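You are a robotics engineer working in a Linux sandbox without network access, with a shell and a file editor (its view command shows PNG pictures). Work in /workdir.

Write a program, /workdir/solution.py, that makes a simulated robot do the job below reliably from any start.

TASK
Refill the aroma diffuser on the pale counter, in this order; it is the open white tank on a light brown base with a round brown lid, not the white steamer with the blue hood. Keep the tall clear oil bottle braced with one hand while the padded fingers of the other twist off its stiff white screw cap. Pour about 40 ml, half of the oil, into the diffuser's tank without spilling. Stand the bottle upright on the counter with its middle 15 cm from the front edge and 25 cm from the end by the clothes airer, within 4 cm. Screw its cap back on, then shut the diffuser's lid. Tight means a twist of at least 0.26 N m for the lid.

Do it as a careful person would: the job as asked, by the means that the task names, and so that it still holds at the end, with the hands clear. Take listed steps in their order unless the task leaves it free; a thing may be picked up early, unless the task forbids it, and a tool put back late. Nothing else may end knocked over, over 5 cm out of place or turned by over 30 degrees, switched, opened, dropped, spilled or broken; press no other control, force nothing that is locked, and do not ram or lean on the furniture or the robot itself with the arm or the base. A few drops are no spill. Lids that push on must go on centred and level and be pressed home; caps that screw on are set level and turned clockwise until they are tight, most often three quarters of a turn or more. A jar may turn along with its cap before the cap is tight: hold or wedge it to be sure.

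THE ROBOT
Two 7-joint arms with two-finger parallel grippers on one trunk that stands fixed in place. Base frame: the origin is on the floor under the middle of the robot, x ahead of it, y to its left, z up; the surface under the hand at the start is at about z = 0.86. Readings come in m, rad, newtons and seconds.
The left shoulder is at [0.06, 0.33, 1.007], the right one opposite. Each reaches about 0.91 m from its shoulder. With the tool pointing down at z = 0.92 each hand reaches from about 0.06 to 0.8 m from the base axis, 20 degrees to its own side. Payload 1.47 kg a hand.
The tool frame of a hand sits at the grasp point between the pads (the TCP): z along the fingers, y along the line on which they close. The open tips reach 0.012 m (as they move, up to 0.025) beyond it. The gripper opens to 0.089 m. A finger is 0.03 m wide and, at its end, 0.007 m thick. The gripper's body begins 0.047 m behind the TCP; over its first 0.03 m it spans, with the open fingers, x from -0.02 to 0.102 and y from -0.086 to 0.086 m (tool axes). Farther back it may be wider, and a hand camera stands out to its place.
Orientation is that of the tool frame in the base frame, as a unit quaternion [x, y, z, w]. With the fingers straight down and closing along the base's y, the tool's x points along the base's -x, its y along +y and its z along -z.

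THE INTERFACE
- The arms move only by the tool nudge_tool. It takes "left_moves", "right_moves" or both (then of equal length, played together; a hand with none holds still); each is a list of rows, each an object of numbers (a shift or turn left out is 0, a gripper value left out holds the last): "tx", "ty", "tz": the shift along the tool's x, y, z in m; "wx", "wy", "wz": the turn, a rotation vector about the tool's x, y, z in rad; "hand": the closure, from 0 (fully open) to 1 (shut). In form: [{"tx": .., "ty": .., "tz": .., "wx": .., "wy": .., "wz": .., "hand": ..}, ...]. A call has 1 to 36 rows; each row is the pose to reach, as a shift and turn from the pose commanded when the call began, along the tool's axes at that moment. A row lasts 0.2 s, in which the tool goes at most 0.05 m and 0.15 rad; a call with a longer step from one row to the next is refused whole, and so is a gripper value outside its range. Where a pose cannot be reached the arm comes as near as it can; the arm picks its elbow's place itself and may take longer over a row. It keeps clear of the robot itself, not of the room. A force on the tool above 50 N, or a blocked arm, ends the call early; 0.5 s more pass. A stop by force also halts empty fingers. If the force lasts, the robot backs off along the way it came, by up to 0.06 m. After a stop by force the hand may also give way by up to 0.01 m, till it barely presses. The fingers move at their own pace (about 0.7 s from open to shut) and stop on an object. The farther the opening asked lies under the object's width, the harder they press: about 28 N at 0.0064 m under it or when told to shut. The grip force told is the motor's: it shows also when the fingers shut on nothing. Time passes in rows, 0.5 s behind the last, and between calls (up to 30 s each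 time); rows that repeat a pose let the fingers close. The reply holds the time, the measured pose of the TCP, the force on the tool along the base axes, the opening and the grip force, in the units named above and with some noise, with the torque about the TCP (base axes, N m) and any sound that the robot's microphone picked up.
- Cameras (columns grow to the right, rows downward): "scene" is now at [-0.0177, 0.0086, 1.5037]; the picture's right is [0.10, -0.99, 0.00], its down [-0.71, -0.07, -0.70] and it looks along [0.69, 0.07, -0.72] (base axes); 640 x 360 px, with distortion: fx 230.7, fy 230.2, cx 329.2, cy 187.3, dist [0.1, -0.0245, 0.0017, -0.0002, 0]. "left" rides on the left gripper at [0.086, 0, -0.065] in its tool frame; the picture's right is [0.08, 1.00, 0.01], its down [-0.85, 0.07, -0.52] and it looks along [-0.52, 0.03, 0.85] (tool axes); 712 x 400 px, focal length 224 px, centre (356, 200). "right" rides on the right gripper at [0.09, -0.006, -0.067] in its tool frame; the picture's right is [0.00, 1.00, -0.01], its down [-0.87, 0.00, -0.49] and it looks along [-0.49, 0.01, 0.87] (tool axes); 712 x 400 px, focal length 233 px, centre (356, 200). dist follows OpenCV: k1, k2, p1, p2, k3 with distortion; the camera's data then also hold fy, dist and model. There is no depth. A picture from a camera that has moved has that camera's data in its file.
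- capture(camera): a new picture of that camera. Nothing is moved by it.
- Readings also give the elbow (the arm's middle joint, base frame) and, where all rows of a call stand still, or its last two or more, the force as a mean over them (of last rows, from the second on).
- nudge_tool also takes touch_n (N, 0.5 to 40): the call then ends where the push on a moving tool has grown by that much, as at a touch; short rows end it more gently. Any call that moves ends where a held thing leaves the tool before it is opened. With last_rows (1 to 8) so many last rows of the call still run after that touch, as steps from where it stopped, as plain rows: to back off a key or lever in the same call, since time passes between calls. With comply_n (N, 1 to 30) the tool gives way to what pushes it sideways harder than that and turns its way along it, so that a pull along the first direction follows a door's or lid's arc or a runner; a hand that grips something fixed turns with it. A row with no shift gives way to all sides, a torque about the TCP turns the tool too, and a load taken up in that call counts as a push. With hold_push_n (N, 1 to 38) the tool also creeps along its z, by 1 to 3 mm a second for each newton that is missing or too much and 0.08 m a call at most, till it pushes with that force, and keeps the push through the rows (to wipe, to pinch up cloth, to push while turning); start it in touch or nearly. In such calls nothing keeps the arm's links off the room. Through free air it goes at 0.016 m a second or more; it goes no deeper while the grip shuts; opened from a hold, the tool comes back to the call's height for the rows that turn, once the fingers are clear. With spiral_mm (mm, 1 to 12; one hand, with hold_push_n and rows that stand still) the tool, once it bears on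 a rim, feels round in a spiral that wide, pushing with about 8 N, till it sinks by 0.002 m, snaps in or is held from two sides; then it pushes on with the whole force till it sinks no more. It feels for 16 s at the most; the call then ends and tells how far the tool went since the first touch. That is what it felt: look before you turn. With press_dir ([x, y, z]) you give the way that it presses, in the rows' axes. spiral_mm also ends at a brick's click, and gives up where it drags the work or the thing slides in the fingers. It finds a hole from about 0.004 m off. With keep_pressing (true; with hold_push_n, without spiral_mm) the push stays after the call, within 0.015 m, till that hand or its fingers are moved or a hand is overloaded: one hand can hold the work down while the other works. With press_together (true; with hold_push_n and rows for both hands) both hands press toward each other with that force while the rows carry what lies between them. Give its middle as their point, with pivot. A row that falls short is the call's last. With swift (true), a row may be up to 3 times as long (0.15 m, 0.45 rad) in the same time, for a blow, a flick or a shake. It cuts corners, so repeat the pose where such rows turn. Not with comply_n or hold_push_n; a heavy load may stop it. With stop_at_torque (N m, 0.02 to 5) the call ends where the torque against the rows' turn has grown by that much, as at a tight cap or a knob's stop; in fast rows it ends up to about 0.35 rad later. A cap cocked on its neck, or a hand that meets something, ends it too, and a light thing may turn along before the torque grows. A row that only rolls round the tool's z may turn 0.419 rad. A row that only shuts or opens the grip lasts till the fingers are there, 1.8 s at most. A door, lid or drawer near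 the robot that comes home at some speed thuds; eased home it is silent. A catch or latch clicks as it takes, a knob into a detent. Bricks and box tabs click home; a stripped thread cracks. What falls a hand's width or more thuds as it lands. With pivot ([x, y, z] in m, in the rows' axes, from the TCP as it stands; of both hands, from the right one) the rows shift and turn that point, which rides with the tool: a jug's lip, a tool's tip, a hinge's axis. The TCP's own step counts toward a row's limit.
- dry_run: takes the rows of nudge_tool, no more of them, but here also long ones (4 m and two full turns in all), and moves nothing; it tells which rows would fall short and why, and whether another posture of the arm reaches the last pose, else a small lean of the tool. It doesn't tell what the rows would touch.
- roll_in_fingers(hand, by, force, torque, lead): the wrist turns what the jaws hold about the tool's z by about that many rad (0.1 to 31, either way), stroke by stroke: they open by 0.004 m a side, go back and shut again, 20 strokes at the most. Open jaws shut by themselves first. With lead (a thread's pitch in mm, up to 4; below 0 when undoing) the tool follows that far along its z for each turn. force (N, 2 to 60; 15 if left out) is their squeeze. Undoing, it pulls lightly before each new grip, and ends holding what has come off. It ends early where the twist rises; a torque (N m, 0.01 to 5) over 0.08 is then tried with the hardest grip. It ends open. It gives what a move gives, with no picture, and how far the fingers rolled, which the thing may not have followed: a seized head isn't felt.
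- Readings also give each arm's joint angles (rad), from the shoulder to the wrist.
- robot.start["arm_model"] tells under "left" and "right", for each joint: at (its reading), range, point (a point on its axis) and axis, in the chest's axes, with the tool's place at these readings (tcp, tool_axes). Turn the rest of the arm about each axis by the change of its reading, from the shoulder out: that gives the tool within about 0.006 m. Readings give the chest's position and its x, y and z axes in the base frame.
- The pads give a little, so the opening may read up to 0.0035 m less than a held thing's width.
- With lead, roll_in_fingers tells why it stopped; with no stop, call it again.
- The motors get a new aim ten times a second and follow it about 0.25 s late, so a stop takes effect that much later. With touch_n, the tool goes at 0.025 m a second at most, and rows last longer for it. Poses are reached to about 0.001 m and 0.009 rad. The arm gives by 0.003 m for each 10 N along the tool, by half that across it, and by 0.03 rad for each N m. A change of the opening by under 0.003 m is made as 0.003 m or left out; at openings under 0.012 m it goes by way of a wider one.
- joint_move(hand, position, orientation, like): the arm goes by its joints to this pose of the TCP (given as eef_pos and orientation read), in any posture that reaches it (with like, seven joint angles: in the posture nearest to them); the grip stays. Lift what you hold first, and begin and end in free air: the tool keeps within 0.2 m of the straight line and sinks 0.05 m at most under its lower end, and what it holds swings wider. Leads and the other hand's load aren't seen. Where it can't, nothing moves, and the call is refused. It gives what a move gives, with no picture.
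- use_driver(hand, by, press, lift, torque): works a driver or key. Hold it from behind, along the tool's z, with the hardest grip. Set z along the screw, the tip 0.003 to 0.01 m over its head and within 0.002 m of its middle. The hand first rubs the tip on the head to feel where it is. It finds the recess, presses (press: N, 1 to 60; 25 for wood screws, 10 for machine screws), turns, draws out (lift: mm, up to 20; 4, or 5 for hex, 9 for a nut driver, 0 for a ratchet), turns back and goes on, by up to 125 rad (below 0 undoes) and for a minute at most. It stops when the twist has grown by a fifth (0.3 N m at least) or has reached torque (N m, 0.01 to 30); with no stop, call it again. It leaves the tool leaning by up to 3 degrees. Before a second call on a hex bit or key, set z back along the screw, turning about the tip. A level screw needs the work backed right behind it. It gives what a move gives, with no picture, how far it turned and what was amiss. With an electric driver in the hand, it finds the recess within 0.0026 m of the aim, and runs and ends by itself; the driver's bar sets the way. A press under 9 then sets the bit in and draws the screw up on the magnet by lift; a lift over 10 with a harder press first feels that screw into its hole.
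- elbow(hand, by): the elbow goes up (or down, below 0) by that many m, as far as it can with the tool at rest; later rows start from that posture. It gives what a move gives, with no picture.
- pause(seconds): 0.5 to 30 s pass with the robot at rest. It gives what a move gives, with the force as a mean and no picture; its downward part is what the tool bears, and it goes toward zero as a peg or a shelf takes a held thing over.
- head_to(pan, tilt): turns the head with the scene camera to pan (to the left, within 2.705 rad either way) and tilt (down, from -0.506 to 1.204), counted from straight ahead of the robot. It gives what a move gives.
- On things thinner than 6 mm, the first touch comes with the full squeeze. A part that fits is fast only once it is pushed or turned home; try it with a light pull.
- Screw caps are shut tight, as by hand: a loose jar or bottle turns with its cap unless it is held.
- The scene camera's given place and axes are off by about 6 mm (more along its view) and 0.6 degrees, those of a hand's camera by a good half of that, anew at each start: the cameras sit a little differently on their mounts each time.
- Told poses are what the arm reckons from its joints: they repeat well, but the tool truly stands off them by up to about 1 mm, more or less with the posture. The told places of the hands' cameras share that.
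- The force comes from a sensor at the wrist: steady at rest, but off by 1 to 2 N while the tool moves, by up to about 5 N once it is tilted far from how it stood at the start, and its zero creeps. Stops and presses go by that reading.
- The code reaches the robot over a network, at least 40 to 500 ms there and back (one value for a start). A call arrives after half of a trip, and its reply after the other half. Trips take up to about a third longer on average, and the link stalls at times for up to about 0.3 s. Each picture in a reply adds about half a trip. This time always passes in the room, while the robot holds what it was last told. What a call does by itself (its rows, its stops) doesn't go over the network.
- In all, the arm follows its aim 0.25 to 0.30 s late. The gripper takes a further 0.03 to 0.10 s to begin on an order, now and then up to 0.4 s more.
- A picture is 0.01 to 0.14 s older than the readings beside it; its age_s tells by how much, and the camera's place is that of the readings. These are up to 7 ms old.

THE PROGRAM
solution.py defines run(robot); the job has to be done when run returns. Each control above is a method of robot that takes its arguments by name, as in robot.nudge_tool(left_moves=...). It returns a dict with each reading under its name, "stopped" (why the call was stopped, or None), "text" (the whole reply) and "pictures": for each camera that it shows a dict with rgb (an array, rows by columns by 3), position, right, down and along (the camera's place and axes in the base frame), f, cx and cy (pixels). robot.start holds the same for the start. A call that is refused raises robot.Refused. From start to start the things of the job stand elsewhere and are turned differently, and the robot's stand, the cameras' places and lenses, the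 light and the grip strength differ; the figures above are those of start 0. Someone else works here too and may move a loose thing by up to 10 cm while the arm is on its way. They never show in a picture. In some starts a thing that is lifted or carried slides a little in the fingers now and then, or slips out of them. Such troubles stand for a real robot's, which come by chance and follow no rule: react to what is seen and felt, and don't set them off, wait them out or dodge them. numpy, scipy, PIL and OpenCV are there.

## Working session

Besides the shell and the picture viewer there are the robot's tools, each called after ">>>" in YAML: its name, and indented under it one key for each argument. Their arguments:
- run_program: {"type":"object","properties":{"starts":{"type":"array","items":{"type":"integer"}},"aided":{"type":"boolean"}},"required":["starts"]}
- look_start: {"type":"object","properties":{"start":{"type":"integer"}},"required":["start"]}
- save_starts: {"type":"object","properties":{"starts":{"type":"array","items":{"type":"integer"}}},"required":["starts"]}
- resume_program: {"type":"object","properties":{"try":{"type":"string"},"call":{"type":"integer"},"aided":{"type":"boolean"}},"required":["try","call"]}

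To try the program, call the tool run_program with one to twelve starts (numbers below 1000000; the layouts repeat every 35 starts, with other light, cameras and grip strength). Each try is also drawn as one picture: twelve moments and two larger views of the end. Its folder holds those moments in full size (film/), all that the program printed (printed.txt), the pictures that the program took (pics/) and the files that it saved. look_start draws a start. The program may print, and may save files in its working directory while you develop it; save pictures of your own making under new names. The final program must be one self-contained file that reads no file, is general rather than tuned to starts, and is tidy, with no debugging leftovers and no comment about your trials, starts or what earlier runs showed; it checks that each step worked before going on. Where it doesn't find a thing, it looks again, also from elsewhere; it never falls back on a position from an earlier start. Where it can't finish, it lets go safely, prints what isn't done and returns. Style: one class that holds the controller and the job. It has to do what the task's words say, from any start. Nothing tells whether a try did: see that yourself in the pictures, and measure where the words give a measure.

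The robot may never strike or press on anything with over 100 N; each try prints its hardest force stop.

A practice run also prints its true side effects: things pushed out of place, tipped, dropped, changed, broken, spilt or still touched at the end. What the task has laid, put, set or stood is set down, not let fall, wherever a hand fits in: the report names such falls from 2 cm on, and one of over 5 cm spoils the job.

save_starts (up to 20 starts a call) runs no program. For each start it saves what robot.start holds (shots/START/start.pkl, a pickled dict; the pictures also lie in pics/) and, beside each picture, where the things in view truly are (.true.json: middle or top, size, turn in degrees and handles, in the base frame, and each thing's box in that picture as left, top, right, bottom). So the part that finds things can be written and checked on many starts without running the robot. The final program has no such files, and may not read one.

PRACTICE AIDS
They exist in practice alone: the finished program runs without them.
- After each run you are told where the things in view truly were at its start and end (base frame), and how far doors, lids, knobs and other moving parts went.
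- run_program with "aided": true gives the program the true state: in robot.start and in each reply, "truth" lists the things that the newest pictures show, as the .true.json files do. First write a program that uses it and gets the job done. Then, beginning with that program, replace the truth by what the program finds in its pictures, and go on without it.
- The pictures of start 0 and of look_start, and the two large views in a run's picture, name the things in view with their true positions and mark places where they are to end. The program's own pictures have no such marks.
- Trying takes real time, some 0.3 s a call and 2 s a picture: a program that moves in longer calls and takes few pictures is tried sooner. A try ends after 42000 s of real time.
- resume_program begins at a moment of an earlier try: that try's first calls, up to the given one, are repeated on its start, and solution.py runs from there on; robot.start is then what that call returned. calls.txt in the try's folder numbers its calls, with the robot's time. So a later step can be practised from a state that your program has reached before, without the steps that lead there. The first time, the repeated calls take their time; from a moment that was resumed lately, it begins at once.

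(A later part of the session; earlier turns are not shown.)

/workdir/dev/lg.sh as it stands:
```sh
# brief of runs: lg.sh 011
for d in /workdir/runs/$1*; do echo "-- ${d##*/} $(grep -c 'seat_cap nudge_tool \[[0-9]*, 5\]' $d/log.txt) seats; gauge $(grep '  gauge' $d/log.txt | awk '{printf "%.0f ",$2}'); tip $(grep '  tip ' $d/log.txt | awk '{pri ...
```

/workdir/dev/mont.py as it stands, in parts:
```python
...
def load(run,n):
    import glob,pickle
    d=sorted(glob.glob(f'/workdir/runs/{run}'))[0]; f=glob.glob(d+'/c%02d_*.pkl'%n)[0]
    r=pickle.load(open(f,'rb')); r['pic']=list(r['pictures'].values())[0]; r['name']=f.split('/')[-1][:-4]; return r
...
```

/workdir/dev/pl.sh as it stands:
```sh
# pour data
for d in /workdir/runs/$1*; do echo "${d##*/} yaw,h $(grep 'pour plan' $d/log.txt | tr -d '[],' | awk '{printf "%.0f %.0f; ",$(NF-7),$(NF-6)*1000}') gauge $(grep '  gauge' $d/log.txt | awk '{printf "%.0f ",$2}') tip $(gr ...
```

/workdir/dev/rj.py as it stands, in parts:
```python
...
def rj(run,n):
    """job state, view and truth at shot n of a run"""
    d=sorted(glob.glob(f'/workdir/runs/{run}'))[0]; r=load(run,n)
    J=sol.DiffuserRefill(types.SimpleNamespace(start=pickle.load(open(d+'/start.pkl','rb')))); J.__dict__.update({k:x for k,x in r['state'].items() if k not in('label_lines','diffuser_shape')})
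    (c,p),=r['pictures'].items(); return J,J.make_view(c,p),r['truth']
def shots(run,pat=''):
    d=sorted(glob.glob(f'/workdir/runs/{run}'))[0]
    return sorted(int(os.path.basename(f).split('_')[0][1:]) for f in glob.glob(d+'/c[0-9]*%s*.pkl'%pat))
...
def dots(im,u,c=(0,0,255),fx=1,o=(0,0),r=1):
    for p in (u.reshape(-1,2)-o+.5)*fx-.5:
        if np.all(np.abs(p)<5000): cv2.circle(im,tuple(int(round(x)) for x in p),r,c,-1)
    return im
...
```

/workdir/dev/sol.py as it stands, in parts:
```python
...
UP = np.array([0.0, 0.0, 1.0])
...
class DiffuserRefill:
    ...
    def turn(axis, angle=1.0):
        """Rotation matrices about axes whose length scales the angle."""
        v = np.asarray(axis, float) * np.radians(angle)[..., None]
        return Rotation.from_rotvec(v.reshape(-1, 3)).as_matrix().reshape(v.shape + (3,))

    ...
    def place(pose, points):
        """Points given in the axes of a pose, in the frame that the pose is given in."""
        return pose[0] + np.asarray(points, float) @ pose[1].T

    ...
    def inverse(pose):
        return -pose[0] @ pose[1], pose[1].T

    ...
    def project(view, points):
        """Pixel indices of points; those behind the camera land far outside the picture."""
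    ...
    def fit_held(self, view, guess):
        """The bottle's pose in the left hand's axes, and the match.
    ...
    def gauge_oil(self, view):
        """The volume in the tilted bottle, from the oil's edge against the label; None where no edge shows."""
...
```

>>> run_program:
  starts: [25,26,28,29,31,32,52,43,65,57]
  aided: true

```text
start 25: the program ran to its end; ended at 252 s after 91 calls; force stops 0; side effects: none; picture: runs/019_start25/film.png
truly, at the start (base frame, m): 
truly, at the end (base frame, m): 
Done; about 41 ml of oil are left in the bottle.
calls 91 t 246.9

start 26: the program ran to its end; ended at 234 s after 103 calls; force stops 0; side effects: none; picture: runs/019_start26/film.png
truly, at the start (base frame, m): diffuser oil bottle middle [0.463, -0.192, 0.976], turned 106.0 degrees; aroma diffuser middle [0.762, -0.086, 0.927], turned -177.0 degrees; grooming counter middle [0.469, -1.129, 0.852], turned 87.0 degrees; aroma diffuser hood middle [0.766, -0.17, 1.04], turned to 95.0 degrees (shut 0.0, open 95.0); lid middle [0.463, -0.192, 1.072], turned -169.0 degrees; face steamer hood middle [0.575, -0.354, 1.04], turned to -0.0 degrees (shut 0.0, open 95.0); nail polish bottle middle [0.305, -0.462, 0.906], turned -170.0 degrees; face steamer switch middle [0.506, -0.358, 0.896], slid to 0.0 (shut 0.0, open 0.014); face steamer middle [0.575, -0.354, 0.927], turned -93.0 degrees
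truly, at the end (base frame, m): diffuser oil bottle middle [0.378, 0.028, 0.976], turned 91.0 degrees; aroma diffuser middle [0.761, -0.092, 0.927], turned 176.0 degrees; grooming counter middle [0.469, -1.129, 0.852], turned 87.0 degrees; aroma diffuser hood middle [0.761, -0.092, 1.009], turned to -0.0 degrees (shut 0.0, open 95.0); lid middle [0.378, 0.028, 1.071], turned 99.0 degrees; face steamer hood middle [0.575, -0.354, 1.04], turned to -0.0 degrees (shut 0.0, open 95.0); comb middle [0.506, 0.155, 0.872], turned 28.0 degrees; nail polish bottle middle [0.305, -0.462, 0.906], turned -170.0 degrees; face steamer switch middle [0.506, -0.358, 0.896], slid to 0.0 (shut 0.0, open 0.014); white hand cream pump bottle pump middle [0.727, 0.137, 1.037], slid to -0.0 (shut 0.0, open 0.014); face steamer middle [0.575, -0.354, 0.927], turned -93.0 degrees; nail tip holder middle [0.389, -0.538, 0.879], turned -107.0 degrees; nail tip holder middle [0.322, -0.57, 0.879], turned -85.0 degrees; hand cream pump bottle middle [0.732, 0.133, 0.941], turned -133.0 degrees; nail lamp timer button middle [0.496, -0.68, 0.959], slid to -0.0 (shut 0.0, open 0.003); nail lamp middle [0.539, -0.633, 0.914], turned -93.0 degrees
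truly, parts that move: aroma diffuser hood turns from 0 (shut) to 95 (open) degrees: 95 at the start, -0 to 95 on the way, -0 at the end; face steamer hood turns from 0 (shut) to 95 (open) degrees: -0 at the start, -0 to -0 on the way, -0 at the end; face steamer switch slides from 0 (shut) to 14 (open) mm: 0 at the start, 0 to 0 on the way, 0 at the end; nail lamp timer button slides from 0 (shut) to 3 (open) mm: -0 at the start, -0 to -0 on the way, -0 at the end; white hand cream pump bottle pump slides from 0 (shut) to 14 (open) mm: -0 at the start, -0 to -0 on the way, -0 at the end; aroma diffuser switch slides from 0 (shut) to 14 (open) mm: 0 at the start, 0 to 0 on the way, 0 at the end
Done; about 45 ml of oil are left in the bottle.
calls 103 t 233.2

start 28: the program ran to its end; ended at 224 s after 91 calls; force stops 0; side effects: none; picture: runs/019_start28/film.png
truly, at the start (base frame, m): diffuser oil bottle middle [0.505, -0.065, 0.966], turned 8.0 degrees; aroma diffuser middle [0.696, 0.019, 0.917], turned -159.0 degrees; grooming counter middle [0.604, -1.096, 0.842], turned 94.0 degrees; aroma diffuser hood middle [0.726, -0.059, 1.03], turned to 95.0 degrees (shut 0.0, open 95.0); lid middle [0.505, -0.065, 1.062], turned 55.0 degrees; white hand cream pump bottle pump middle [0.69, 0.195, 1.027], slid to -0.0 (shut 0.0, open 0.014); comb middle [0.51, 0.168, 0.862], turned 133.0 degrees; face steamer hood middle [0.613, -0.314, 1.03], turned to -0.0 degrees (shut 0.0, open 95.0)
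truly, at the end (base frame, m): diffuser oil bottle middle [0.375, 0.039, 0.966], turned 2.0 degrees; aroma diffuser middle [0.696, 0.019, 0.917], turned -159.0 degrees; grooming counter middle [0.604, -1.096, 0.842], turned 94.0 degrees; aroma diffuser hood middle [0.696, 0.02, 0.999], turned to -0.0 degrees (shut 0.0, open 95.0); lid middle [0.375, 0.039, 1.061], turned 146.0 degrees; face steamer hood middle [0.613, -0.314, 1.03], turned to -0.0 degrees (shut 0.0, open 95.0); comb middle [0.51, 0.168, 0.862], turned 133.0 degrees; nail polish bottle middle [0.35, -0.44, 0.896], turned -88.0 degrees; face steamer switch middle [0.545, -0.326, 0.886], slid to 0.0 (shut 0.0, open 0.014); white hand cream pump bottle pump middle [0.69, 0.195, 1.027], slid to -0.0 (shut 0.0, open 0.014); face steamer middle [0.614, -0.314, 0.917], turned -86.0 degrees; aroma diffuser switch middle [0.664, 0.081, 0.886], slid to 0.0 (shut 0.0, open 0.014); hand cream pump bottle middle [0.694, 0.19, 0.931], turned -134.0 degrees; nail tip holder middle [0.467, -0.543, 0.869], turned -94.0 degrees; nail tip holder middle [0.389, -0.559, 0.869], turned -78.0 degrees; nail lamp middle [0.612, -0.594, 0.904], turned -86.0 degrees
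truly, parts that move: aroma diffuser hood turns from 0 (shut) to 95 (open) degrees: 95 at the start, -0 to 95 on the way, -0 at the end; white hand cream pump bottle pump slides from 0 (shut) to 14 (open) mm: -0 at the start, -0 to -0 on the way, -0 at the end; face steamer hood turns from 0 (shut) to 95 (open) degrees: -0 at the start, -0 to -0 on the way, -0 at the end; face steamer switch slides from 0 (shut) to 14 (open) mm: 0 at the start, 0 to 0 on the way, 0 at the end; nail lamp timer button slides from 0 (shut) to 3 (open) mm: -0 at the start, -0 to -0 on the way, -0 at the end; aroma diffuser switch slides from 0 (shut) to 14 (open) mm: 0 at the start, 0 to 0 on the way, 0 at the end
Done; about 41 ml of oil are left in the bottle.
calls 91 t 222.1

start 29: the program ran to its end; ended at 295 s after 131 calls; force stops 0; side effects: none; picture: runs/019_start29/film.png
truly, at the start (base frame, m): diffuser oil bottle middle [0.472, -0.08, 0.959], turned -19.0 degrees; aroma diffuser middle [0.709, -0.001, 0.91], turned 43.0 degrees; grooming counter middle [0.488, -1.086, 0.835], turned 88.0 degrees; aroma diffuser hood middle [0.652, 0.06, 1.022], turned to 95.0 degrees (shut 0.0, open 95.0); lid middle [0.472, -0.08, 1.054], turned 16.0 degrees; face steamer hood middle [0.579, -0.309, 1.023], turned to -0.0 degrees (shut 0.0, open 95.0); face steamer switch middle [0.51, -0.314, 0.878], slid to 0.0 (shut 0.0, open 0.014)
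truly, at the end (base frame, m): diffuser oil bottle middle [0.374, 0.058, 0.959], turned 0.0 degrees; aroma diffuser middle [0.709, -0.001, 0.91], turned 43.0 degrees; grooming counter middle [0.488, -1.086, 0.835], turned 88.0 degrees; aroma diffuser hood middle [0.709, -0.001, 0.991], turned to -0.0 degrees (shut 0.0, open 95.0); lid middle [0.374, 0.058, 1.054], turned 101.0 degrees; face steamer hood middle [0.579, -0.309, 1.023], turned to -0.0 degrees (shut 0.0, open 95.0); comb middle [0.529, 0.199, 0.854], turned 147.0 degrees; nail polish bottle middle [0.305, -0.427, 0.888], turned -130.0 degrees; face steamer switch middle [0.51, -0.314, 0.878], slid to 0.0 (shut 0.0, open 0.014); white hand cream pump bottle pump middle [0.705, 0.185, 1.019], slid to -0.0 (shut 0.0, open 0.014); face steamer middle [0.579, -0.309, 0.91], turned -92.0 degrees; nail tip holder middle [0.33, -0.529, 0.861], turned -84.0 degrees; hand cream pump bottle middle [0.709, 0.18, 0.923], turned -138.0 degrees; nail tip holder middle [0.392, -0.581, 0.861], turned -114.0 degrees; nail lamp middle [0.548, -0.588, 0.896], turned -92.0 degrees; aroma diffuser cord middle [0.749, 0.033, 0.916]
truly, parts that move: aroma diffuser hood turns from 0 (shut) to 95 (open) degrees: 95 at the start, -0 to 95 on the way, -0 at the end; face steamer hood turns from 0 (shut) to 95 (open) degrees: -0 at the start, -0 to -0 on the way, -0 at the end; face steamer switch slides from 0 (shut) to 14 (open) mm: 0 at the start, 0 to 0 on the way, 0 at the end; nail lamp timer button slides from 0 (shut) to 3 (open) mm: -0 at the start, -0 to -0 on the way, -0 at the end; white hand cream pump bottle pump slides from 0 (shut) to 14 (open) mm: -0 at the start, -0 to -0 on the way, -0 at the end
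Done; about 6 ml of oil are left in the bottle.
calls 131 t 293.1

start 31: the program ran to its end; ended at 260 s after 105 calls; force stops 0; side effects: none; picture: runs/019_start31/film.png
truly, at the start (base frame, m): diffuser oil bottle middle [0.484, -0.081, 0.973], turned 19.0 degrees; aroma diffuser middle [0.649, -0.057, 0.924], turned -122.0 degrees; grooming counter middle [0.487, -1.03, 0.849], turned 87.0 degrees; aroma diffuser hood middle [0.72, -0.101, 1.037], turned to 95.0 degrees (shut 0.0, open 95.0); lid middle [0.484, -0.081, 1.068], turned 19.0 degrees; face steamer hood middle [0.587, -0.254, 1.037], turned to -0.0 degrees (shut 0.0, open 95.0); nail polish bottle middle [0.304, -0.366, 0.903], turned -59.0 degrees
truly, at the end (base frame, m): diffuser oil bottle middle [0.387, 0.132, 0.973], turned 2.0 degrees; aroma diffuser middle [0.649, -0.057, 0.924], turned -122.0 degrees; grooming counter middle [0.487, -1.03, 0.849], turned 87.0 degrees; aroma diffuser hood middle [0.648, -0.057, 1.006], turned to -0.0 degrees (shut 0.0, open 95.0); lid middle [0.387, 0.132, 1.068], turned 97.0 degrees; face steamer hood middle [0.587, -0.254, 1.037], turned to -0.0 degrees (shut 0.0, open 95.0); comb middle [0.464, 0.287, 0.869], turned -164.0 degrees; face steamer switch middle [0.518, -0.259, 0.893], slid to 0.0 (shut 0.0, open 0.014); nail polish bottle middle [0.304, -0.366, 0.903], turned -59.0 degrees; white hand cream pump bottle pump middle [0.741, 0.226, 1.034], slid to -0.0 (shut 0.0, open 0.014); face steamer middle [0.588, -0.254, 0.924], turned -93.0 degrees; nail tip holder middle [0.336, -0.472, 0.876], turned -85.0 degrees; nail tip holder middle [0.419, -0.476, 0.876], turned -119.0 degrees; aroma diffuser switch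 middle [0.586, -0.028, 0.893], slid to 0.0 (shut 0.0, open 0.014); hand cream pump bottle middle [0.747, 0.227, 0.938], turned -85.0 degrees; nail lamp timer button middle [0.511, -0.581, 0.957], slid to -0.0 (shut 0.0, open 0.003)
truly, parts that move: aroma diffuser hood turns from 0 (shut) to 95 (open) degrees: 95 at the start, -0 to 95 on the way, -0 at the end; face steamer hood turns from 0 (shut) to 95 (open) degrees: -0 at the start, -0 to -0 on the way, -0 at the end; face steamer switch slides from 0 (shut) to 14 (open) mm: 0 at the start, 0 to 0 on the way, 0 at the end; nail lamp timer button slides from 0 (shut) to 3 (open) mm: -0 at the start, -0 to -0 on the way, -0 at the end; aroma diffuser switch slides from 0 (shut) to 14 (open) mm: 0 at the start, 0 to 0 on the way, 0 at the end; white hand cream pump bottle pump slides from 0 (shut) to 14 (open) mm: -0 at the start, -0 to -0 on the way, -0 at the end
Done; about 26 ml of oil are left in the bottle.
calls 105 t 259.1

start 32: the program ran to its end; ended at 236 s after 91 calls; force stops 0; side effects: none; picture: runs/019_start32/film.png
truly, at the start (base frame, m): diffuser oil bottle middle [0.506, -0.12, 0.974], turned -154.0 degrees; aroma diffuser middle [0.717, 0.032, 0.925], turned -43.0 degrees; grooming counter middle [0.616, -1.037, 0.85], turned 94.0 degrees; aroma diffuser hood middle [0.774, 0.093, 1.038], turned to 95.0 degrees (shut 0.0, open 95.0); lid middle [0.506, -0.12, 1.069], turned -154.0 degrees; face steamer hood middle [0.628, -0.255, 1.038], turned to -0.0 degrees (shut 0.0, open 95.0); nail polish bottle middle [0.357, -0.39, 0.903], turned -61.0 degrees; comb middle [0.415, 0.238, 0.87], turned -162.0 degrees; face steamer switch middle [0.56, -0.267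, 0.893], slid to 0.0 (shut 0.0, open 0.014)
truly, at the end (base frame, m): diffuser oil bottle middle [0.392, 0.098, 0.974], turned -172.0 degrees; aroma diffuser middle [0.717, 0.032, 0.925], turned -43.0 degrees; grooming counter middle [0.616, -1.037, 0.85], turned 94.0 degrees; aroma diffuser hood middle [0.717, 0.031, 1.006], turned to -0.0 degrees (shut 0.0, open 95.0); lid middle [0.392, 0.098, 1.069], turned -61.0 degrees; face steamer hood middle [0.628, -0.255, 1.038], turned to -0.0 degrees (shut 0.0, open 95.0); comb middle [0.415, 0.238, 0.87], turned -162.0 degrees; face steamer switch middle [0.56, -0.267, 0.893], slid to 0.0 (shut 0.0, open 0.014); nail polish bottle middle [0.357, -0.39, 0.903], turned -61.0 degrees; white hand cream pump bottle pump middle [0.72, 0.241, 1.035], slid to -0.0 (shut 0.0, open 0.014); face steamer middle [0.629, -0.255, 0.925], turned -86.0 degrees; hand cream pump bottle middle [0.725, 0.237, 0.938], turned -125.0 degrees; nail tip holder middle [0.403, -0.5, 0.876], turned -78.0 degrees; nail tip holder middle [0.49, -0.504, 0.876], turned -86.0 degrees; nail lamp timer button middle [0.589, -0.588, 0.957], slid to -0.0 (shut 0.0, open 0.003); nail lamp middle [0.626, -0.536, 0.911], turned -86.0 degrees
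truly, parts that move: aroma diffuser hood turns from 0 (shut) to 95 (open) degrees: 95 at the start, -0 to 95 on the way, -0 at the end; face steamer hood turns from 0 (shut) to 95 (open) degrees: -0 at the start, -0 to -0 on the way, -0 at the end; face steamer switch slides from 0 (shut) to 14 (open) mm: 0 at the start, 0 to 0 on the way, 0 at the end; nail lamp timer button slides from 0 (shut) to 3 (open) mm: -0 at the start, -0 to -0 on the way, -0 at the end; white hand cream pump bottle pump slides from 0 (shut) to 14 (open) mm: -0 at the start, -0 to -0 on the way, -0 at the end; aroma diffuser switch slides from 0 (shut) to 14 (open) mm: 0 at the start, 0 to 0 on the way, 0 at the end
Done; about 41 ml of oil are left in the bottle.
calls 91 t 233.0

start 52: the program ran to its end; ended at 252 s after 105 calls; force stops 0; side effects: none; picture: runs/019_start52/film.png
truly, at the start (base frame, m): diffuser oil bottle middle [0.545, -0.036, 0.964], turned -5.0 degrees; aroma diffuser middle [0.708, 0.049, 0.915], turned -108.0 degrees; grooming counter middle [0.621, -0.985, 0.84], turned 92.0 degrees; aroma diffuser hood middle [0.788, 0.023, 1.028], turned to 95.0 degrees (shut 0.0, open 95.0); lid middle [0.545, -0.036, 1.059], turned 13.0 degrees; face steamer hood middle [0.648, -0.203, 1.028], turned to -0.0 degrees (shut 0.0, open 95.0)
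truly, at the end (base frame, m): diffuser oil bottle middle [0.419, 0.148, 0.964], turned 0.0 degrees; aroma diffuser middle [0.708, 0.049, 0.915], turned -108.0 degrees; grooming counter middle [0.621, -0.985, 0.84], turned 92.0 degrees; aroma diffuser hood middle [0.708, 0.049, 0.997], turned to -0.0 degrees (shut 0.0, open 95.0); lid middle [0.419, 0.148, 1.059], turned 118.0 degrees; face steamer hood middle [0.648, -0.203, 1.028], turned to -0.0 degrees (shut 0.0, open 95.0); comb middle [0.565, 0.249, 0.86], turned -152.0 degrees; nail polish bottle middle [0.396, -0.339, 0.894], turned -63.0 degrees; face steamer switch middle [0.58, -0.214, 0.884], slid to 0.0 (shut 0.0, open 0.014); white hand cream pump bottle pump middle [0.745, 0.303, 1.025], slid to -0.0 (shut 0.0, open 0.014); face steamer middle [0.648, -0.203, 0.915], turned -88.0 degrees; nail tip holder middle [0.507, -0.417, 0.867], turned -110.0 degrees; aroma diffuser switch middle [0.64, 0.062, 0.884], slid to 0.0 (shut 0.0, open 0.014); nail tip holder middle [0.418, -0.443, 0.867], turned -80.0 degrees; hand cream pump bottle middle [0.751, 0.303, 0.929], turned -92.0 degrees; nail lamp timer button middle [0.602, -0.535, 0.948], slid to -0.0 (shut 0.0, open 0.003)
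truly, parts that move: aroma diffuser hood turns from 0 (shut) to 95 (open) degrees: 95 at the start, -0 to 95 on the way, -0 at the end; face steamer hood turns from 0 (shut) to 95 (open) degrees: -0 at the start, -0 to -0 on the way, -0 at the end; face steamer switch slides from 0 (shut) to 14 (open) mm: 0 at the start, 0 to 0 on the way, 0 at the end; nail lamp timer button slides from 0 (shut) to 3 (open) mm: -0 at the start, -0 to -0 on the way, -0 at the end; white hand cream pump bottle pump slides from 0 (shut) to 14 (open) mm: -0 at the start, -0 to -0 on the way, -0 at the end; aroma diffuser switch slides from 0 (shut) to 14 (open) mm: 0 at the start, 0 to 0 on the way, 0 at the end
Done; about 43 ml of oil are left in the bottle.
calls 105 t 250.1

start 43: the program ran to its end; ended at 269 s after 131 calls; force stops 0; side effects: none; picture: runs/019_start43/film.png
truly, at the start (base frame, m): diffuser oil bottle middle [0.489, -0.084, 0.971], turned 41.0 degrees; aroma diffuser middle [0.763, 0.024, 0.922], turned 28.0 degrees; grooming counter middle [0.599, -1.061, 0.847], turned 93.0 degrees; aroma diffuser hood middle [0.726, 0.094, 1.037], turned to 90.3 degrees (shut 0.0, open 95.0); lid middle [0.489, -0.084, 1.067], turned 108.0 degrees; face steamer hood middle [0.614, -0.279, 1.035], turned to -0.0 degrees (shut 0.0, open 95.0); comb middle [0.417, 0.202, 0.867], turned -170.0 degrees; white hand cream pump bottle pump middle [0.703, 0.228, 1.032], slid to -0.0 (shut 0.0, open 0.014); face steamer switch middle [0.545, -0.291, 0.891], slid to 0.0 (shut 0.0, open 0.014); nail polish bottle middle [0.36, -0.417, 0.901], turned -127.0 degrees; face steamer middle [0.614, -0.279, 0.922], turned -87.0 degrees
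truly, at the end (base frame, m): diffuser oil bottle middle [0.375, 0.075, 0.971], turned 3.0 degrees; aroma diffuser middle [0.763, 0.024, 0.922], turned 28.0 degrees; grooming counter middle [0.599, -1.061, 0.847], turned 93.0 degrees; aroma diffuser hood middle [0.763, 0.024, 1.004], turned to -0.0 degrees (shut 0.0, open 95.0); lid middle [0.375, 0.075, 1.066], turned -25.0 degrees; face steamer hood middle [0.614, -0.279, 1.035], turned to -0.0 degrees (shut 0.0, open 95.0); comb middle [0.417, 0.202, 0.867], turned -170.0 degrees; nail polish bottle middle [0.36, -0.417, 0.901], turned -127.0 degrees; face steamer switch middle [0.545, -0.291, 0.891], slid to 0.0 (shut 0.0, open 0.014); white hand cream pump bottle pump middle [0.703, 0.228, 1.032], slid to -0.0 (shut 0.0, open 0.014); face steamer middle [0.614, -0.279, 0.922], turned -87.0 degrees; nail tip holder middle [0.387, -0.522, 0.874], turned -79.0 degrees; hand cream pump bottle middle [0.709, 0.229, 0.936], turned -81.0 degrees; nail tip holder middle [0.477, -0.534, 0.874], turned -102.0 degrees; nail lamp middle [0.61, -0.559, 0.909], turned -87.0 degrees
truly, parts that move: aroma diffuser hood turns from 0 (shut) to 95 (open) degrees: 90.3 at the start, -0 to 90.5 on the way, -0 at the end; face steamer hood turns from 0 (shut) to 95 (open) degrees: -0 at the start, -0 to -0 on the way, -0 at the end; white hand cream pump bottle pump slides from 0 (shut) to 14 (open) mm: -0 at the start, -0 to -0 on the way, -0 at the end; face steamer switch slides from 0 (shut) to 14 (open) mm: 0 at the start, 0 to 0 on the way, 0 at the end; nail lamp timer button slides from 0 (shut) to 3 (open) mm: -0 at the start, -0 to -0 on the way, -0 at the end; aroma diffuser switch slides from 0 (shut) to 14 (open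) mm: 0 at the start, 0 to 0 on the way, 0 at the end
Done; about 34 ml of oil are left in the bottle.
calls 131 t 267.1

start 65: the program ran to its end; ended at 242 s after 105 calls; force stops 0; side effects: none; picture: runs/019_start65/film.png
truly, at the start (base frame, m): diffuser oil bottle middle [0.447, -0.173, 0.97], turned 74.0 degrees; aroma diffuser middle [0.728, -0.211, 0.921], turned -1.0 degrees; grooming counter middle [0.44, -1.122, 0.846], turned 86.0 degrees; aroma diffuser hood middle [0.729, -0.128, 1.034], turned to 95.0 degrees (shut 0.0, open 95.0); lid middle [0.447, -0.173, 1.065], turned 74.0 degrees; face steamer hood middle [0.555, -0.348, 1.034], turned to -0.0 degrees (shut 0.0, open 95.0); comb middle [0.513, 0.169, 0.866], turned 111.0 degrees; white hand cream pump bottle pump middle [0.716, 0.134, 1.031], slid to -0.0 (shut 0.0, open 0.014); nail polish bottle middle [0.265, -0.441, 0.899], turned -78.0 degrees; face steamer switch middle [0.486, -0.351, 0.889], slid to 0.0 (shut 0.0, open 0.014); hand cream pump bottle middle [0.72, 0.13, 0.934], turned -137.0 degrees
truly, at the end (base frame, m): diffuser oil bottle middle [0.362, 0.026, 0.97], turned 90.0 degrees; aroma diffuser middle [0.728, -0.211, 0.921], turned -1.0 degrees; grooming counter middle [0.44, -1.122, 0.846], turned 86.0 degrees; aroma diffuser hood middle [0.728, -0.211, 1.002], turned to -0.0 degrees (shut 0.0, open 95.0); lid middle [0.362, 0.026, 1.065], turned 159.0 degrees; face steamer hood middle [0.555, -0.348, 1.034], turned to -0.0 degrees (shut 0.0, open 95.0); comb middle [0.513, 0.169, 0.866], turned 111.0 degrees; nail polish bottle middle [0.265, -0.441, 0.899], turned -78.0 degrees; face steamer switch middle [0.486, -0.351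, 0.889], slid to 0.0 (shut 0.0, open 0.014); white hand cream pump bottle pump middle [0.716, 0.134, 1.031], slid to -0.0 (shut 0.0, open 0.014); nail tip holder middle [0.378, -0.521, 0.872], turned -77.0 degrees; face steamer middle [0.556, -0.348, 0.921], turned -94.0 degrees; nail tip holder middle [0.3, -0.561, 0.872], turned -86.0 degrees; hand cream pump bottle middle [0.72, 0.13, 0.934], turned -137.0 degrees; nail lamp middle [0.516, -0.626, 0.907], turned -94.0 degrees; travel lavender oil bottle middle [0.688, 0.171, 1.442], turned -124.0 degrees
truly, parts that move: aroma diffuser hood turns from 0 (shut) to 95 (open) degrees: 95 at the start, -0 to 95 on the way, -0 at the end; face steamer hood turns from 0 (shut) to 95 (open) degrees: -0 at the start, -0 to -0 on the way, -0 at the end; white hand cream pump bottle pump slides from 0 (shut) to 14 (open) mm: -0 at the start, -0 to -0 on the way, -0 at the end; face steamer switch slides from 0 (shut) to 14 (open) mm: 0 at the start, 0 to 0 on the way, 0 at the end; nail lamp timer button slides from 0 (shut) to 3 (open) mm: -0 at the start, -0 to -0 on the way, -0 at the end; aroma diffuser switch slides from 0 (shut) to 14 (open) mm: 0 at the start, 0 to 0 on the way, 0 at the end
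Done; about 38 ml of oil are left in the bottle.
calls 105 t 241.0

start 57: the program ran to its end; ended at 227 s after 101 calls; force stops 0; side effects: none; picture: runs/019_start57/film.png
truly, at the start (base frame, m): diffuser oil bottle middle [0.436, 0.026, 0.974], turned 0.0 degrees; aroma diffuser middle [0.624, -0.01, 0.925], turned -63.0 degrees; grooming counter middle [0.497, -1.017, 0.85], turned 90.0 degrees; aroma diffuser hood middle [0.698, 0.028, 1.038], turned to 95.0 degrees (shut 0.0, open 95.0); lid middle [0.436, 0.026, 1.069], turned 55.0 degrees; face steamer hood middle [0.554, -0.237, 1.038], turned to -0.0 degrees (shut 0.0, open 95.0); face steamer switch middle [0.486, -0.245, 0.893], slid to 0.0 (shut 0.0, open 0.014); nail polish bottle middle [0.293, -0.35, 0.903], turned -142.0 degrees
truly, at the end (base frame, m): diffuser oil bottle middle [0.334, 0.134, 0.974], turned 8.0 degrees; aroma diffuser middle [0.624, -0.01, 0.925], turned -63.0 degrees; grooming counter middle [0.497, -1.017, 0.85], turned 90.0 degrees; aroma diffuser hood middle [0.623, -0.01, 1.006], turned to -0.0 degrees (shut 0.0, open 95.0); lid middle [0.334, 0.134, 1.069], turned -32.0 degrees; face steamer hood middle [0.554, -0.237, 1.038], turned to -0.0 degrees (shut 0.0, open 95.0); comb middle [0.452, 0.264, 0.869], turned -159.0 degrees; nail polish bottle middle [0.293, -0.35, 0.903], turned -142.0 degrees; face steamer switch middle [0.486, -0.245, 0.893], slid to 0.0 (shut 0.0, open 0.014); white hand cream pump bottle pump middle [0.659, 0.24, 1.035], slid to -0.0 (shut 0.0, open 0.014); face steamer middle [0.554, -0.237, 0.925], turned -90.0 degrees; hand cream pump bottle middle [0.665, 0.242, 0.938], turned -70.0 degrees; nail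 tip holder middle [0.315, -0.468, 0.876], turned -82.0 degrees; nail tip holder middle [0.376, -0.523, 0.876], turned -101.0 degrees; aroma diffuser switch middle [0.566, -0.048, 0.893], slid to 0.0 (shut 0.0, open 0.014); nail lamp middle [0.535, -0.517, 0.911], turned -90.0 degrees
truly, parts that move: aroma diffuser hood turns from 0 (shut) to 95 (open) degrees: 95 at the start, -0 to 95 on the way, -0 at the end; face steamer hood turns from 0 (shut) to 95 (open) degrees: -0 at the start, -0 to -0 on the way, -0 at the end; face steamer switch slides from 0 (shut) to 14 (open) mm: 0 at the start, 0 to 0 on the way, 0 at the end; aroma diffuser switch slides from 0 (shut) to 14 (open) mm: 0 at the start, 0 to 0 on the way, 0 at the end; nail lamp timer button slides from 0 (shut) to 3 (open) mm: -0 at the start, -0 to -0 on the way, -0 at the end; white hand cream pump bottle pump slides from 0 (shut) to 14 (open) mm: -0 at the start, -0 to -0 on the way, -0 at the end
Done; about 40 ml of oil are left in the bottle.
calls 101 t 225.8
```

```bash
cd /workdir/dev; bash lg.sh 019 | cut -c1-200; bash pl.sh 019; sed -n '/== pour_oil/,/== stand/p' ../runs/019_start29/log.txt | grep -v "capture" | cut -c1-190
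```

```text
-- 019_start25 1 seats; gauge 78 78 41 41 ; tip 104.9 ; rolls -4.2 4.5 ; 0 alarms; calls 91 t 246.9
-- 019_start26 4 seats; gauge 81 81 45 45 ; tip 104.6 ; rolls -4.7 4.6 ; 0 alarms; calls 103 t 233.2
-- 019_start28 1 seats; gauge 79 79 41 41 ; tip 104.7 ; rolls -7.0 4.7 ; 0 alarms; calls 91 t 222.1
-- 019_start29 4 seats; gauge 79 79 47 47 6 6 ; tip 104.8 105.9 ; rolls -7.0 4.6 ; 0 alarms; calls 131 t 293.1
TROUBLE stand_bottle the bottle does not stand at its place
-- 019_start31 1 seats; gauge 83 82 26 6 ; tip 104.4 ; rolls -7.0 4.6 ; 0 alarms; calls 105 t 259.1
-- 019_start32 1 seats; gauge 79 80 41 41 ; tip 104.7 ; rolls -6.8 4.4 ; 0 alarms; calls 91 t 233.0
-- 019_start43 2 seats; gauge 78 79 47 48 34 34 ; tip 104.8 106.1 ; rolls -3.8 4.4 ; 0 alarms; calls 131 t 267.1
-- 019_start52 1 seats; gauge 81 81 43 43 ; tip 104.6 ; rolls -7.2 4.4 ; 0 alarms; calls 105 t 250.1
-- 019_start57 3 seats; gauge 77 77 40 40 ; tip 105.0 ; rolls -4.2 4.5 ; 0 alarms; calls 101 t 225.8
-- 019_start65 1 seats; gauge 77 77 38 38 ; tip 105.0 ; rolls -7.0 4.6 ; 0 alarms; calls 105 t 241.0
TROUBLE shut_lid the lid is still open
019_start25 yaw,h -3 42;  gauge 78 78 41 41  tip 104.9 17.4  pitch 0.2 0.3 0.5 0.6 0.3 0.4 0.5 0.7 0.5 0.5 0.5 
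019_start26 yaw,h -90 42;  gauge 81 81 45 45  tip 104.6 12.2  pitch -0.1 -0.1 0.3 0.3 0.2 0.2 -0.1 0.6 0.2 0.2 -0.1 
019_start28 yaw,h 0 0;  gauge 79 79 41 41  tip 104.7 12.8  pitch -0.1 -0.3 0.1 0.2 -0.3 -0.7 -0.0 -0.5 0.3 0.3 -0.2 
019_start29 yaw,h -9 42; 0 0;  gauge 79 79 47 47 6 6  tip 104.8 13.1 105.9 12.9  pitch 0.5 0.5 0.7 0.7 0.8 0.6 0.9 1.3 0.7 0.7 0.7 0.7 1.0 1.2 17.4 22.9 0.6 0.5 
019_start31 yaw,h 0 0;  gauge 83 82 26 6  tip 104.4 14.2  pitch -0.1 -0.4 -0.2 -0.1 -0.2 0.1 -0.2 -0.2 -0.3 12.7 -0.1 
019_start32 yaw,h -90 42;  gauge 79 80 41 41  tip 104.7 14.3  pitch 0.2 0.4 0.6 0.5 0.1 0.5 0.5 0.2 0.5 0.5 0.6 
019_start43 yaw,h -19 42; -19 42;  gauge 78 79 47 48 34 34  tip 104.8 12.3 106.1 12.6  pitch 0.2 0.5 0.8 0.8 0.5 0.6 0.9 1.5 0.9 0.9 0.5 0.7 0.6 0.9 0.9 0.9 0.2 
019_start52 yaw,h -90 42;  gauge 81 81 43 43  tip 104.6 13.5  pitch 0.2 0.5 0.4 0.3 0.5 0.4 0.2 -0.3 0.3 0.3 0.2 
019_start57 yaw,h -90 42;  gauge 77 77 40 40  tip 105.0 12.5  pitch -0.1 0.2 -4.2 -4.2 -5.3 -5.0 -4.7 -4.9 -4.2 -4.2 0.4 
019_start65 yaw,h -52 73;  gauge 77 77 38 38  tip 105.0 12.3  pitch 0.3 0.0 0.7 0.7 0.3 0.1 0.1 -0.3 0.7 0.7 0.3 
== pour_oil after call 26 cpu 4
#27 t81.4 pour_oil/lift_bottle/shift nudge_tool [9] p[ 0.472 -0.078  0.955] w63.9 F[ 0.2 -0.1 -0.9]  
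   shot 11
   held [1.7, 0.0, 2.7] [ 1.    -0.     0.009] match 0.64 err(tool) [-0.8, 0.2, -0.7] age 0
#29 t85.7 pour_oil/travel nudge_tool [16] p[0.363 0.055 1.052] w63.9 F[-0.4  0.1 -0.8]  
#30 t87.8 pour_oil/measure_oil pause [1.5]   
   shot 12
   held [2.1, 0.0, 2.2] [ 1.    -0.     0.012] match 0.62 err(tool) [-0.8, 0.0, -1.5] age 0
   gauge 78.89724791702051
   shot 13
   held [2.1, 0.0, 2.2] [ 1.    -0.     0.012] match 0.62 err(tool) [-0.8, 0.0, -1.5] age 0
   gauge 78.8951140027831
#33 t89.4 pour_oil/raise_left_elbow elbow ['left', 0.3] p[0.363 0.055 1.052] w63.9 F[-0.3  0.  -0.7]  
   shot 14
   shot 15
   diffuser [  0.713  -0.001   0.85  134.789  93.822  -0.047   0.102] err [4.0, -0.0, -2.6] 1.8 lid 95.0 age 0
   pour plan (array([[33.25 , -9.232,  0.042,  0.   ,  0.012, -0.001,  0.001, -0.002]]), np.float64(0.020498020591911525))
#36 t94.3 pour_oil/visit_tank/carry nudge_tool [14] p[ 0.464 -0.034  1.023] w63.9 F[ 0.  -0.2 -0.7]  
   shot 16
   held [2.2, 0.0, 1.9] [ 1.    -0.     0.014] match 0.59 err(tool) [-0.2, 0.7, -1.7] age 0
   shot 17
   shot 18
#40 t98.4 pour_oil/visit_tank/carry nudge_tool [12] p[ 0.547 -0.108  1.004] w63.9 F[-0.3 -0.1 -0.7]  
   shot 19
   held [1.8, 0.0, 2.5] [1.   0.   0.01] match 0.54 err(tool) [0.2, 0.1, -1.4] age 0
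   shot 20
   shot 21
   tip 104.76470667609615
#44 t101.8 pour_oil/visit_tank/tip/through/carry nudge_tool [9] p[ 0.575 -0.09   1.015] w63.9 F[-0.2  0.  -1.1]  
   shot 22
   held [1.4, 0.0, 2.4] [ 1.    -0.     0.015] match 0.56 err(tool) [-0.4, 0.1, -1.1] age 0
#46 t105.6 pour_oil/visit_tank/tip/through/carry nudge_tool [14] p[ 0.58  -0.086  1.049] w63.9 F[-0.3 -0.1 -0.7]  
   shot 23
   held [1.4, 0.0, 2.0] [ 1.    -0.     0.022] match 0.54 err(tool) [-1.1, -0.4, -1.1] age 0
#48 t107.3 pour_oil/visit_tank/tip/through/carry nudge_tool [4] p[ 0.58  -0.086  1.048] w63.9 F[-0.3 -0.1 -0.4]  
#49 t109.2 pour_oil/visit_tank/tip/through/carry nudge_tool [6] p[ 0.576 -0.089  1.016] w63.9 F[-0.2  0.1 -0.3]  
#50 t111.5 pour_oil/visit_tank/tip/through/carry nudge_tool [8] p[ 0.548 -0.108  1.004] w63.9 F[-0.3  0.  -0.4]  
   tipped 13.1
#51 t116.9 pour_oil/visit_tank/carry nudge_tool [23] p[0.363 0.055 1.053] w63.9 F[-0.4 -0.2 -0.3]  
#52 t119.0 pour_oil/measure_oil pause [1.5]   
   shot 24
   held [2.0, 0.0, 2.3] [ 1.    -0.     0.012] match 0.63 err(tool) [-0.8, 0.3, -1.8] age 0
   gauge 46.872900471763394
   shot 25
   held [2.0, 0.0, 2.3] [ 1.    -0.     0.012] match 0.62 err(tool) [-0.9, 0.3, -1.7] age 0
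   gauge 46.882832047754896
#55 t120.5 pour_oil/raise_left_elbow elbow ['left', 0.3] p[0.363 0.055 1.053] w63.9 F[-0.4 -0.1 -0.5]  
   shot 26
   shot 27
   diffuser [  0.713  -0.001   0.85  134.61   93.074  -0.095   0.121] err [4.0, -0.0, -2.7] 1.6 lid 95.0 age 0
   pour plan (array([[34.59 , -9.465,  0.042,  0.   ,  0.012, -0.001,  0.   , -0.   ]]), np.float64(0.020083992536777395))
#58 t125.5 pour_oil/visit_tank/carry nudge_tool [14] p[ 0.465 -0.037  1.025] w63.9 F[ 0.   0.2 -0.5]  
   shot 28
   held [2.1, 0.0, 2.1] [1.    0.    0.013] match 0.59 err(tool) [0.3, 0.3, -1.7] age 0
   shot 29
   shot 30
#62 t129.5 pour_oil/visit_tank/carry nudge_tool [12] p[ 0.549 -0.111  1.003] w63.9 F[-0.6  0.3 -0.5]  
   shot 31
   held [2.0, 0.0, 2.2] [1.    0.    0.013] match 0.54 err(tool) [-0.3, 0.0, -1.7] age 0
   shot 32
   shot 33
   tip 105.93136796912616
#66 t132.7 pour_oil/visit_tank/tip/through/carry nudge_tool [8] p[ 0.577 -0.093  1.016] w63.9 F[-0.3  0.2 -0.5]  
   shot 34
   held [1.4, 0.0, 2.3] [ 1.    -0.     0.018] match 0.56 err(tool) [-0.8, -0.2, -0.8] age 0
#68 t136.7 pour_oil/visit_tank/tip/through/carry nudge_tool [15] p[ 0.583 -0.089  1.052] w63.9 F[-0.2  0.  -0.2]  
   shot 35
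   held [1.4, 0.0, 2.1] [ 1.    -0.     0.021] match 0.52 err(tool) [-0.9, -0.0, -1.1] age 0
#70 t138.5 pour_oil/visit_tank/tip/through/carry nudge_tool [4] p[ 0.583 -0.089  1.051] w63.9 F[-0.2  0.2 -0.4]  
#71 t140.4 pour_oil/visit_tank/tip/through/carry nudge_tool [6] p[ 0.578 -0.093  1.015] w63.9 F[-0.2 -0.1 -0.6]  
#72 t142.4 pour_oil/visit_tank/tip/through/carry nudge_tool [7] p[ 0.55  -0.111  1.005] w63.9 F[ 0.  -0.2 -0.3]  
   tipped 12.9
#73 t147.8 pour_oil/visit_tank/carry nudge_tool [23] p[0.364 0.054 1.054] w63.9 F[ 0.   0.1 -0.2]  
#74 t149.9 pour_oil/measure_oil pause [1.5]   
   shot 36
   held [10.1, 0.0, 3.4] [ 0.953 -0.     0.303] match 0.48 err(tool) [5.8, -0.2, 12.5] age 0
   gauge 6.059262079382814
   shot 37
   held [6.0, 0.0, 16.7] [0.917 0.    0.399] match 0.02 err(tool) [0.3, -0.2, 29.7] age 0
   gauge 6.2391704983132295
== stand_bottle after call 76 cpu 11
```

```bash
cd /workdir/dev; grep -B1 "   held" ../runs/019_start31/log.txt | grep -v "^--" | tail -8; cat > t25.py <<'E'
from rj import *
ims=[]
for run,n in (('019_start29',25),('019_start29',36),('019_start31',30),('019_start31',31)):
    J,v,T=rj(run,n)
    if v['camera']!='left': print(run,n,v['camera']); continue
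    held,m=J.fit_held(v,J.held); print(run,n,held[1][:,2],m,J.gauge_oil(v))
    im=cv2.cvtColor(v['rgb'],cv2.COLOR_RGB2BGR).copy()
    ims.append(dots(im,J.project(v,J.place(v['bottle'],J.label_lines))))
while len(ims)<4: ims.append(ims[-1]*0)
cv2.imwrite('/tmp/a.png',np.vstack([np.hstack(ims[:2]),np.hstack(ims[2:4])]))
E
python t25.py
```

```text
   shot 23
   held [-0.1, 0.0, 4.1] [ 1.    -0.    -0.004] match 0.87 err(tool) [0.8, -0.2, -2.8] age 0
   shot 24
   held [-12.1, 0.0, 18.0] [ 1.    -0.    -0.006] match 0.46 err(tool) [-2.6, -0.4, 16.9] age 0
   shot 25
   held [-6.2, 0.0, 16.7] [ 0.975 -0.     0.221] match 0.46 err(tool) [2.3, -0.4, 25.0] age 0
   shot 26
   held [-12.8, 0.0, 21.2] [ 1.     0.    -0.002] match 0.56 err(tool) [0.3, -1.3, -2.6] age 0
019_start29 25 [ 1.    -0.     0.012] 0.62185752821274 46.872900471763394
019_start29 36 [ 0.953 -0.     0.303] 0.4793774064285814 NoneTraceback (most recent call last):
  File "/workdir/dev/t25.py", line 6, in <module>
    held,m=J.fit_held(v,J.held); print(run,n,held[1][:,2],m,J.gauge_oil(v))
           ~~~~~~~~~~^^^^^^^^^^
  File "/workdir/dev/sol.py", line 455, in fit_held
    grasp, up = self.place(guess, GRASP_HEIGHT * UP), view["tool"][1][2] @ guess[1]
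                ~~~~~~~~~~^^^^^^^^^^^^^^^^^^^^^^^^^^
  File "/workdir/dev/sol.py", line 139, in place
    return pose[0] + np.asarray(points, float) @ pose[1].T
           ~~~~^^^
TypeError: 'NoneType' object is not subscriptable
```

View /tmp/a.png

```text
The path /tmp/a.png does not exist. Please provide a valid path.
```

```bash
cd /workdir/dev; sed -i "s/('019_start31',30),('019_start31',31)/('019_start31',23),('019_start31',24)/" t25.py; python t25.py
```

```text
019_start29 25 [ 1.    -0.     0.012] 0.62185752821274 46.872900471763394
019_start29 36 [ 0.953 -0.     0.303] 0.4793774064285814 None
019_start31 23 [ 1.    -0.    -0.004] 0.8745458018293202 None
019_start31 24 [ 1.    -0.    -0.006] 0.4634250832610414 23.67058516091594
```

View /tmp/a.png

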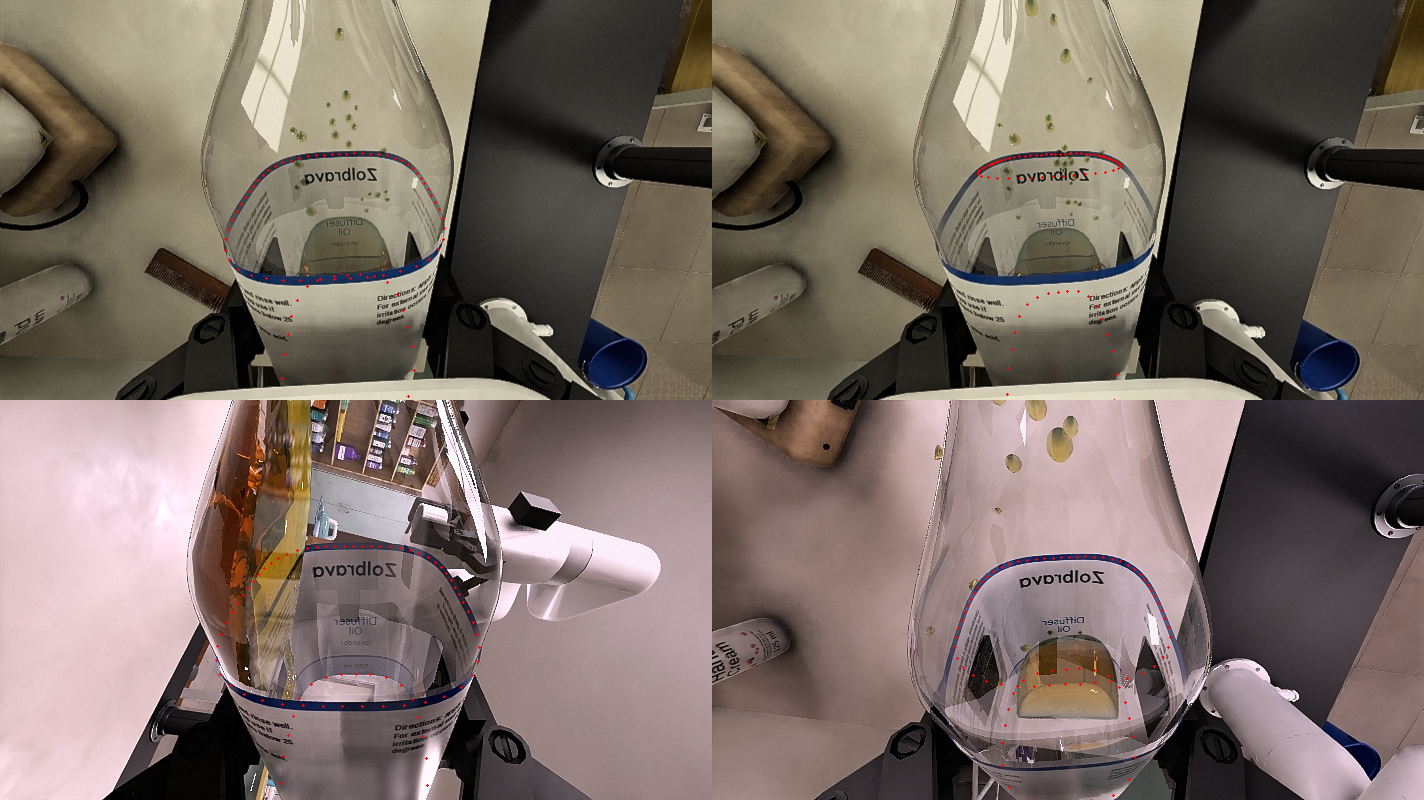

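```bash
cd /workdir/dev; cat > t26.py <<'E'
# test set of held-bottle pictures
from rj import *
S=[]
for d in sorted(glob.glob('/workdir/runs/01[1359]_start*')):
    run=os.path.basename(d)
    if not os.path.exists(d+'/start.pkl'): continue
    for n in shots(run,'left_check_hold'):
        try: J,v,T=rj(run,n)
        except Exception as e: continue
        t=T.get('diffuser oil bottle'); r=load(run,n)
        if not t or t['call']!=r['call'] or J.held is None: continue
        S.append((run,n,J.place(J.inverse(v['tool']),t['centre']),t.get('tilt')))
pickle.dump(S,open('held_set.pkl','wb')); print(len(S),S[-3],t)
E
python t26.py; cat > t27.py <<'E'
from rj import *; import time
S=pickle.load(open('held_set.pkl','rb')); rng=np.random.default_rng(int(sys.argv[3]) if len(sys.argv)>3 else 1); big=float(sys.argv[1]); step=int(sys.argv[2])
E=[];t0=0
for run,n,c,tilt in S[::step]+[s for s in S if s[:2] in(('019_start29',36),('019_start31',24))]:
    if (run,n) in (('019_start29',37),('019_start31',25),('019_start29',38),('019_start31',26)): continue
    J,v,T=rj(run,n); g=J.place(J.held,sol.GRASP_HEIGHT*UP)
    R=J.turn([0,1,0],big*rng.uniform(-15,15))@J.held[1]; guess=(g+big*rng.uniform(-1,1,3)*[.012,0,.008]-sol.GRASP_HEIGHT*R[:,2],R)
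    t=time.process_time(); held,m=J.fit_held(v,guess); t0+=time.process_time()-t
    e=(J.place(held,.1065*UP)-c)*1e3; tl=np.degrees(np.arccos((v['tool'][1]@held[1])[2,2])); dp=np.degrees(held[1][2,2]-J.held[1][2,2])
    E.append([*e,m,tl,tl-(tilt or 0),dp])
    if np.linalg.norm(e)>6 or m<.25 or (tilt and abs(tl-tilt)>2): print(run,n,e,'m %.2f tilt %.1f true %s dp %.1f'%(m,tl,tilt,dp))
E=np.array(E); print(len(E),'cpu %.2f'%(t0/len(E)),np.percentile(E[:,3],[0,5,50]))
for lo,hi in((60,80),(85,97),(97,120)):
    k=(E[:,4]>lo)&(E[:,4]<hi); print(lo,k.sum(),'tilt err',np.percentile(E[k,5],[5,50,95]))
E
(python t27.py 0 2 > /tmp/o1 & python t27.py 1 2 > /tmp/o2; wait); tail -12 /tmp/o1; wc -l /tmp/o2; tail -5 /tmp/o2
```

```text
270 ('019_start65', 24, array([ 0.043, -0.001,  0.002]), 73) {'name': 'diffuser oil bottle', 'centre': [0.362, 0.026, 0.97], 'size': [0.076, 0.076, 0.213], 'yaw': 96.0, 'tilt': 0, 'foot_top_z': [0.863, 1.076], 'call': 60}
019_start29 36 [ 5.848 -0.17  12.485] m 0.48 tilt 88.1 true 71 dp 16.2
019_start29 36 [ 5.848 -0.17  12.485] m 0.48 tilt 88.1 true 71 dp 16.2
019_start31 24 [-2.615 -0.351 16.858] m 0.46 tilt 71.8 true 62 dp -0.1
135 cpu 0.07 [0.463 0.516 0.581]
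60 83 tilt err [-0.369  0.291  1.125]
85 13 tilt err [-0.283  0.04  17.136]
97 7 tilt err [-0.424  0.068  1.098]
19 /tmp/o2
019_start57 25 [-6.111 -0.099 20.625] m 0.64 tilt 104.3 true 105 dp 4.9
135 cpu 0.08 [0.005 0.418 0.582]
60 73 tilt err [-0.355  0.255  1.111]
85 14 tilt err [-0.294  0.013 24.586]
97 14 tilt err [-0.549 14.403 35.814]/workdir/dev/t27.py:9: RuntimeWarning: invalid value encountered in arccos
  e=(J.place(held,.1065*UP)-c)*1e3; tl=np.degrees(np.arccos((v['tool'][1]@held[1])[2,2])); dp=np.degrees(held[1][2,2]-J.held[1][2,2])
/workdir/dev/t27.py:9: RuntimeWarning: invalid value encountered in arccos
  e=(J.place(held,.1065*UP)-c)*1e3; tl=np.degrees(np.arccos((v['tool'][1]@held[1])[2,2])); dp=np.degrees(held[1][2,2]-J.held[1][2,2])
```

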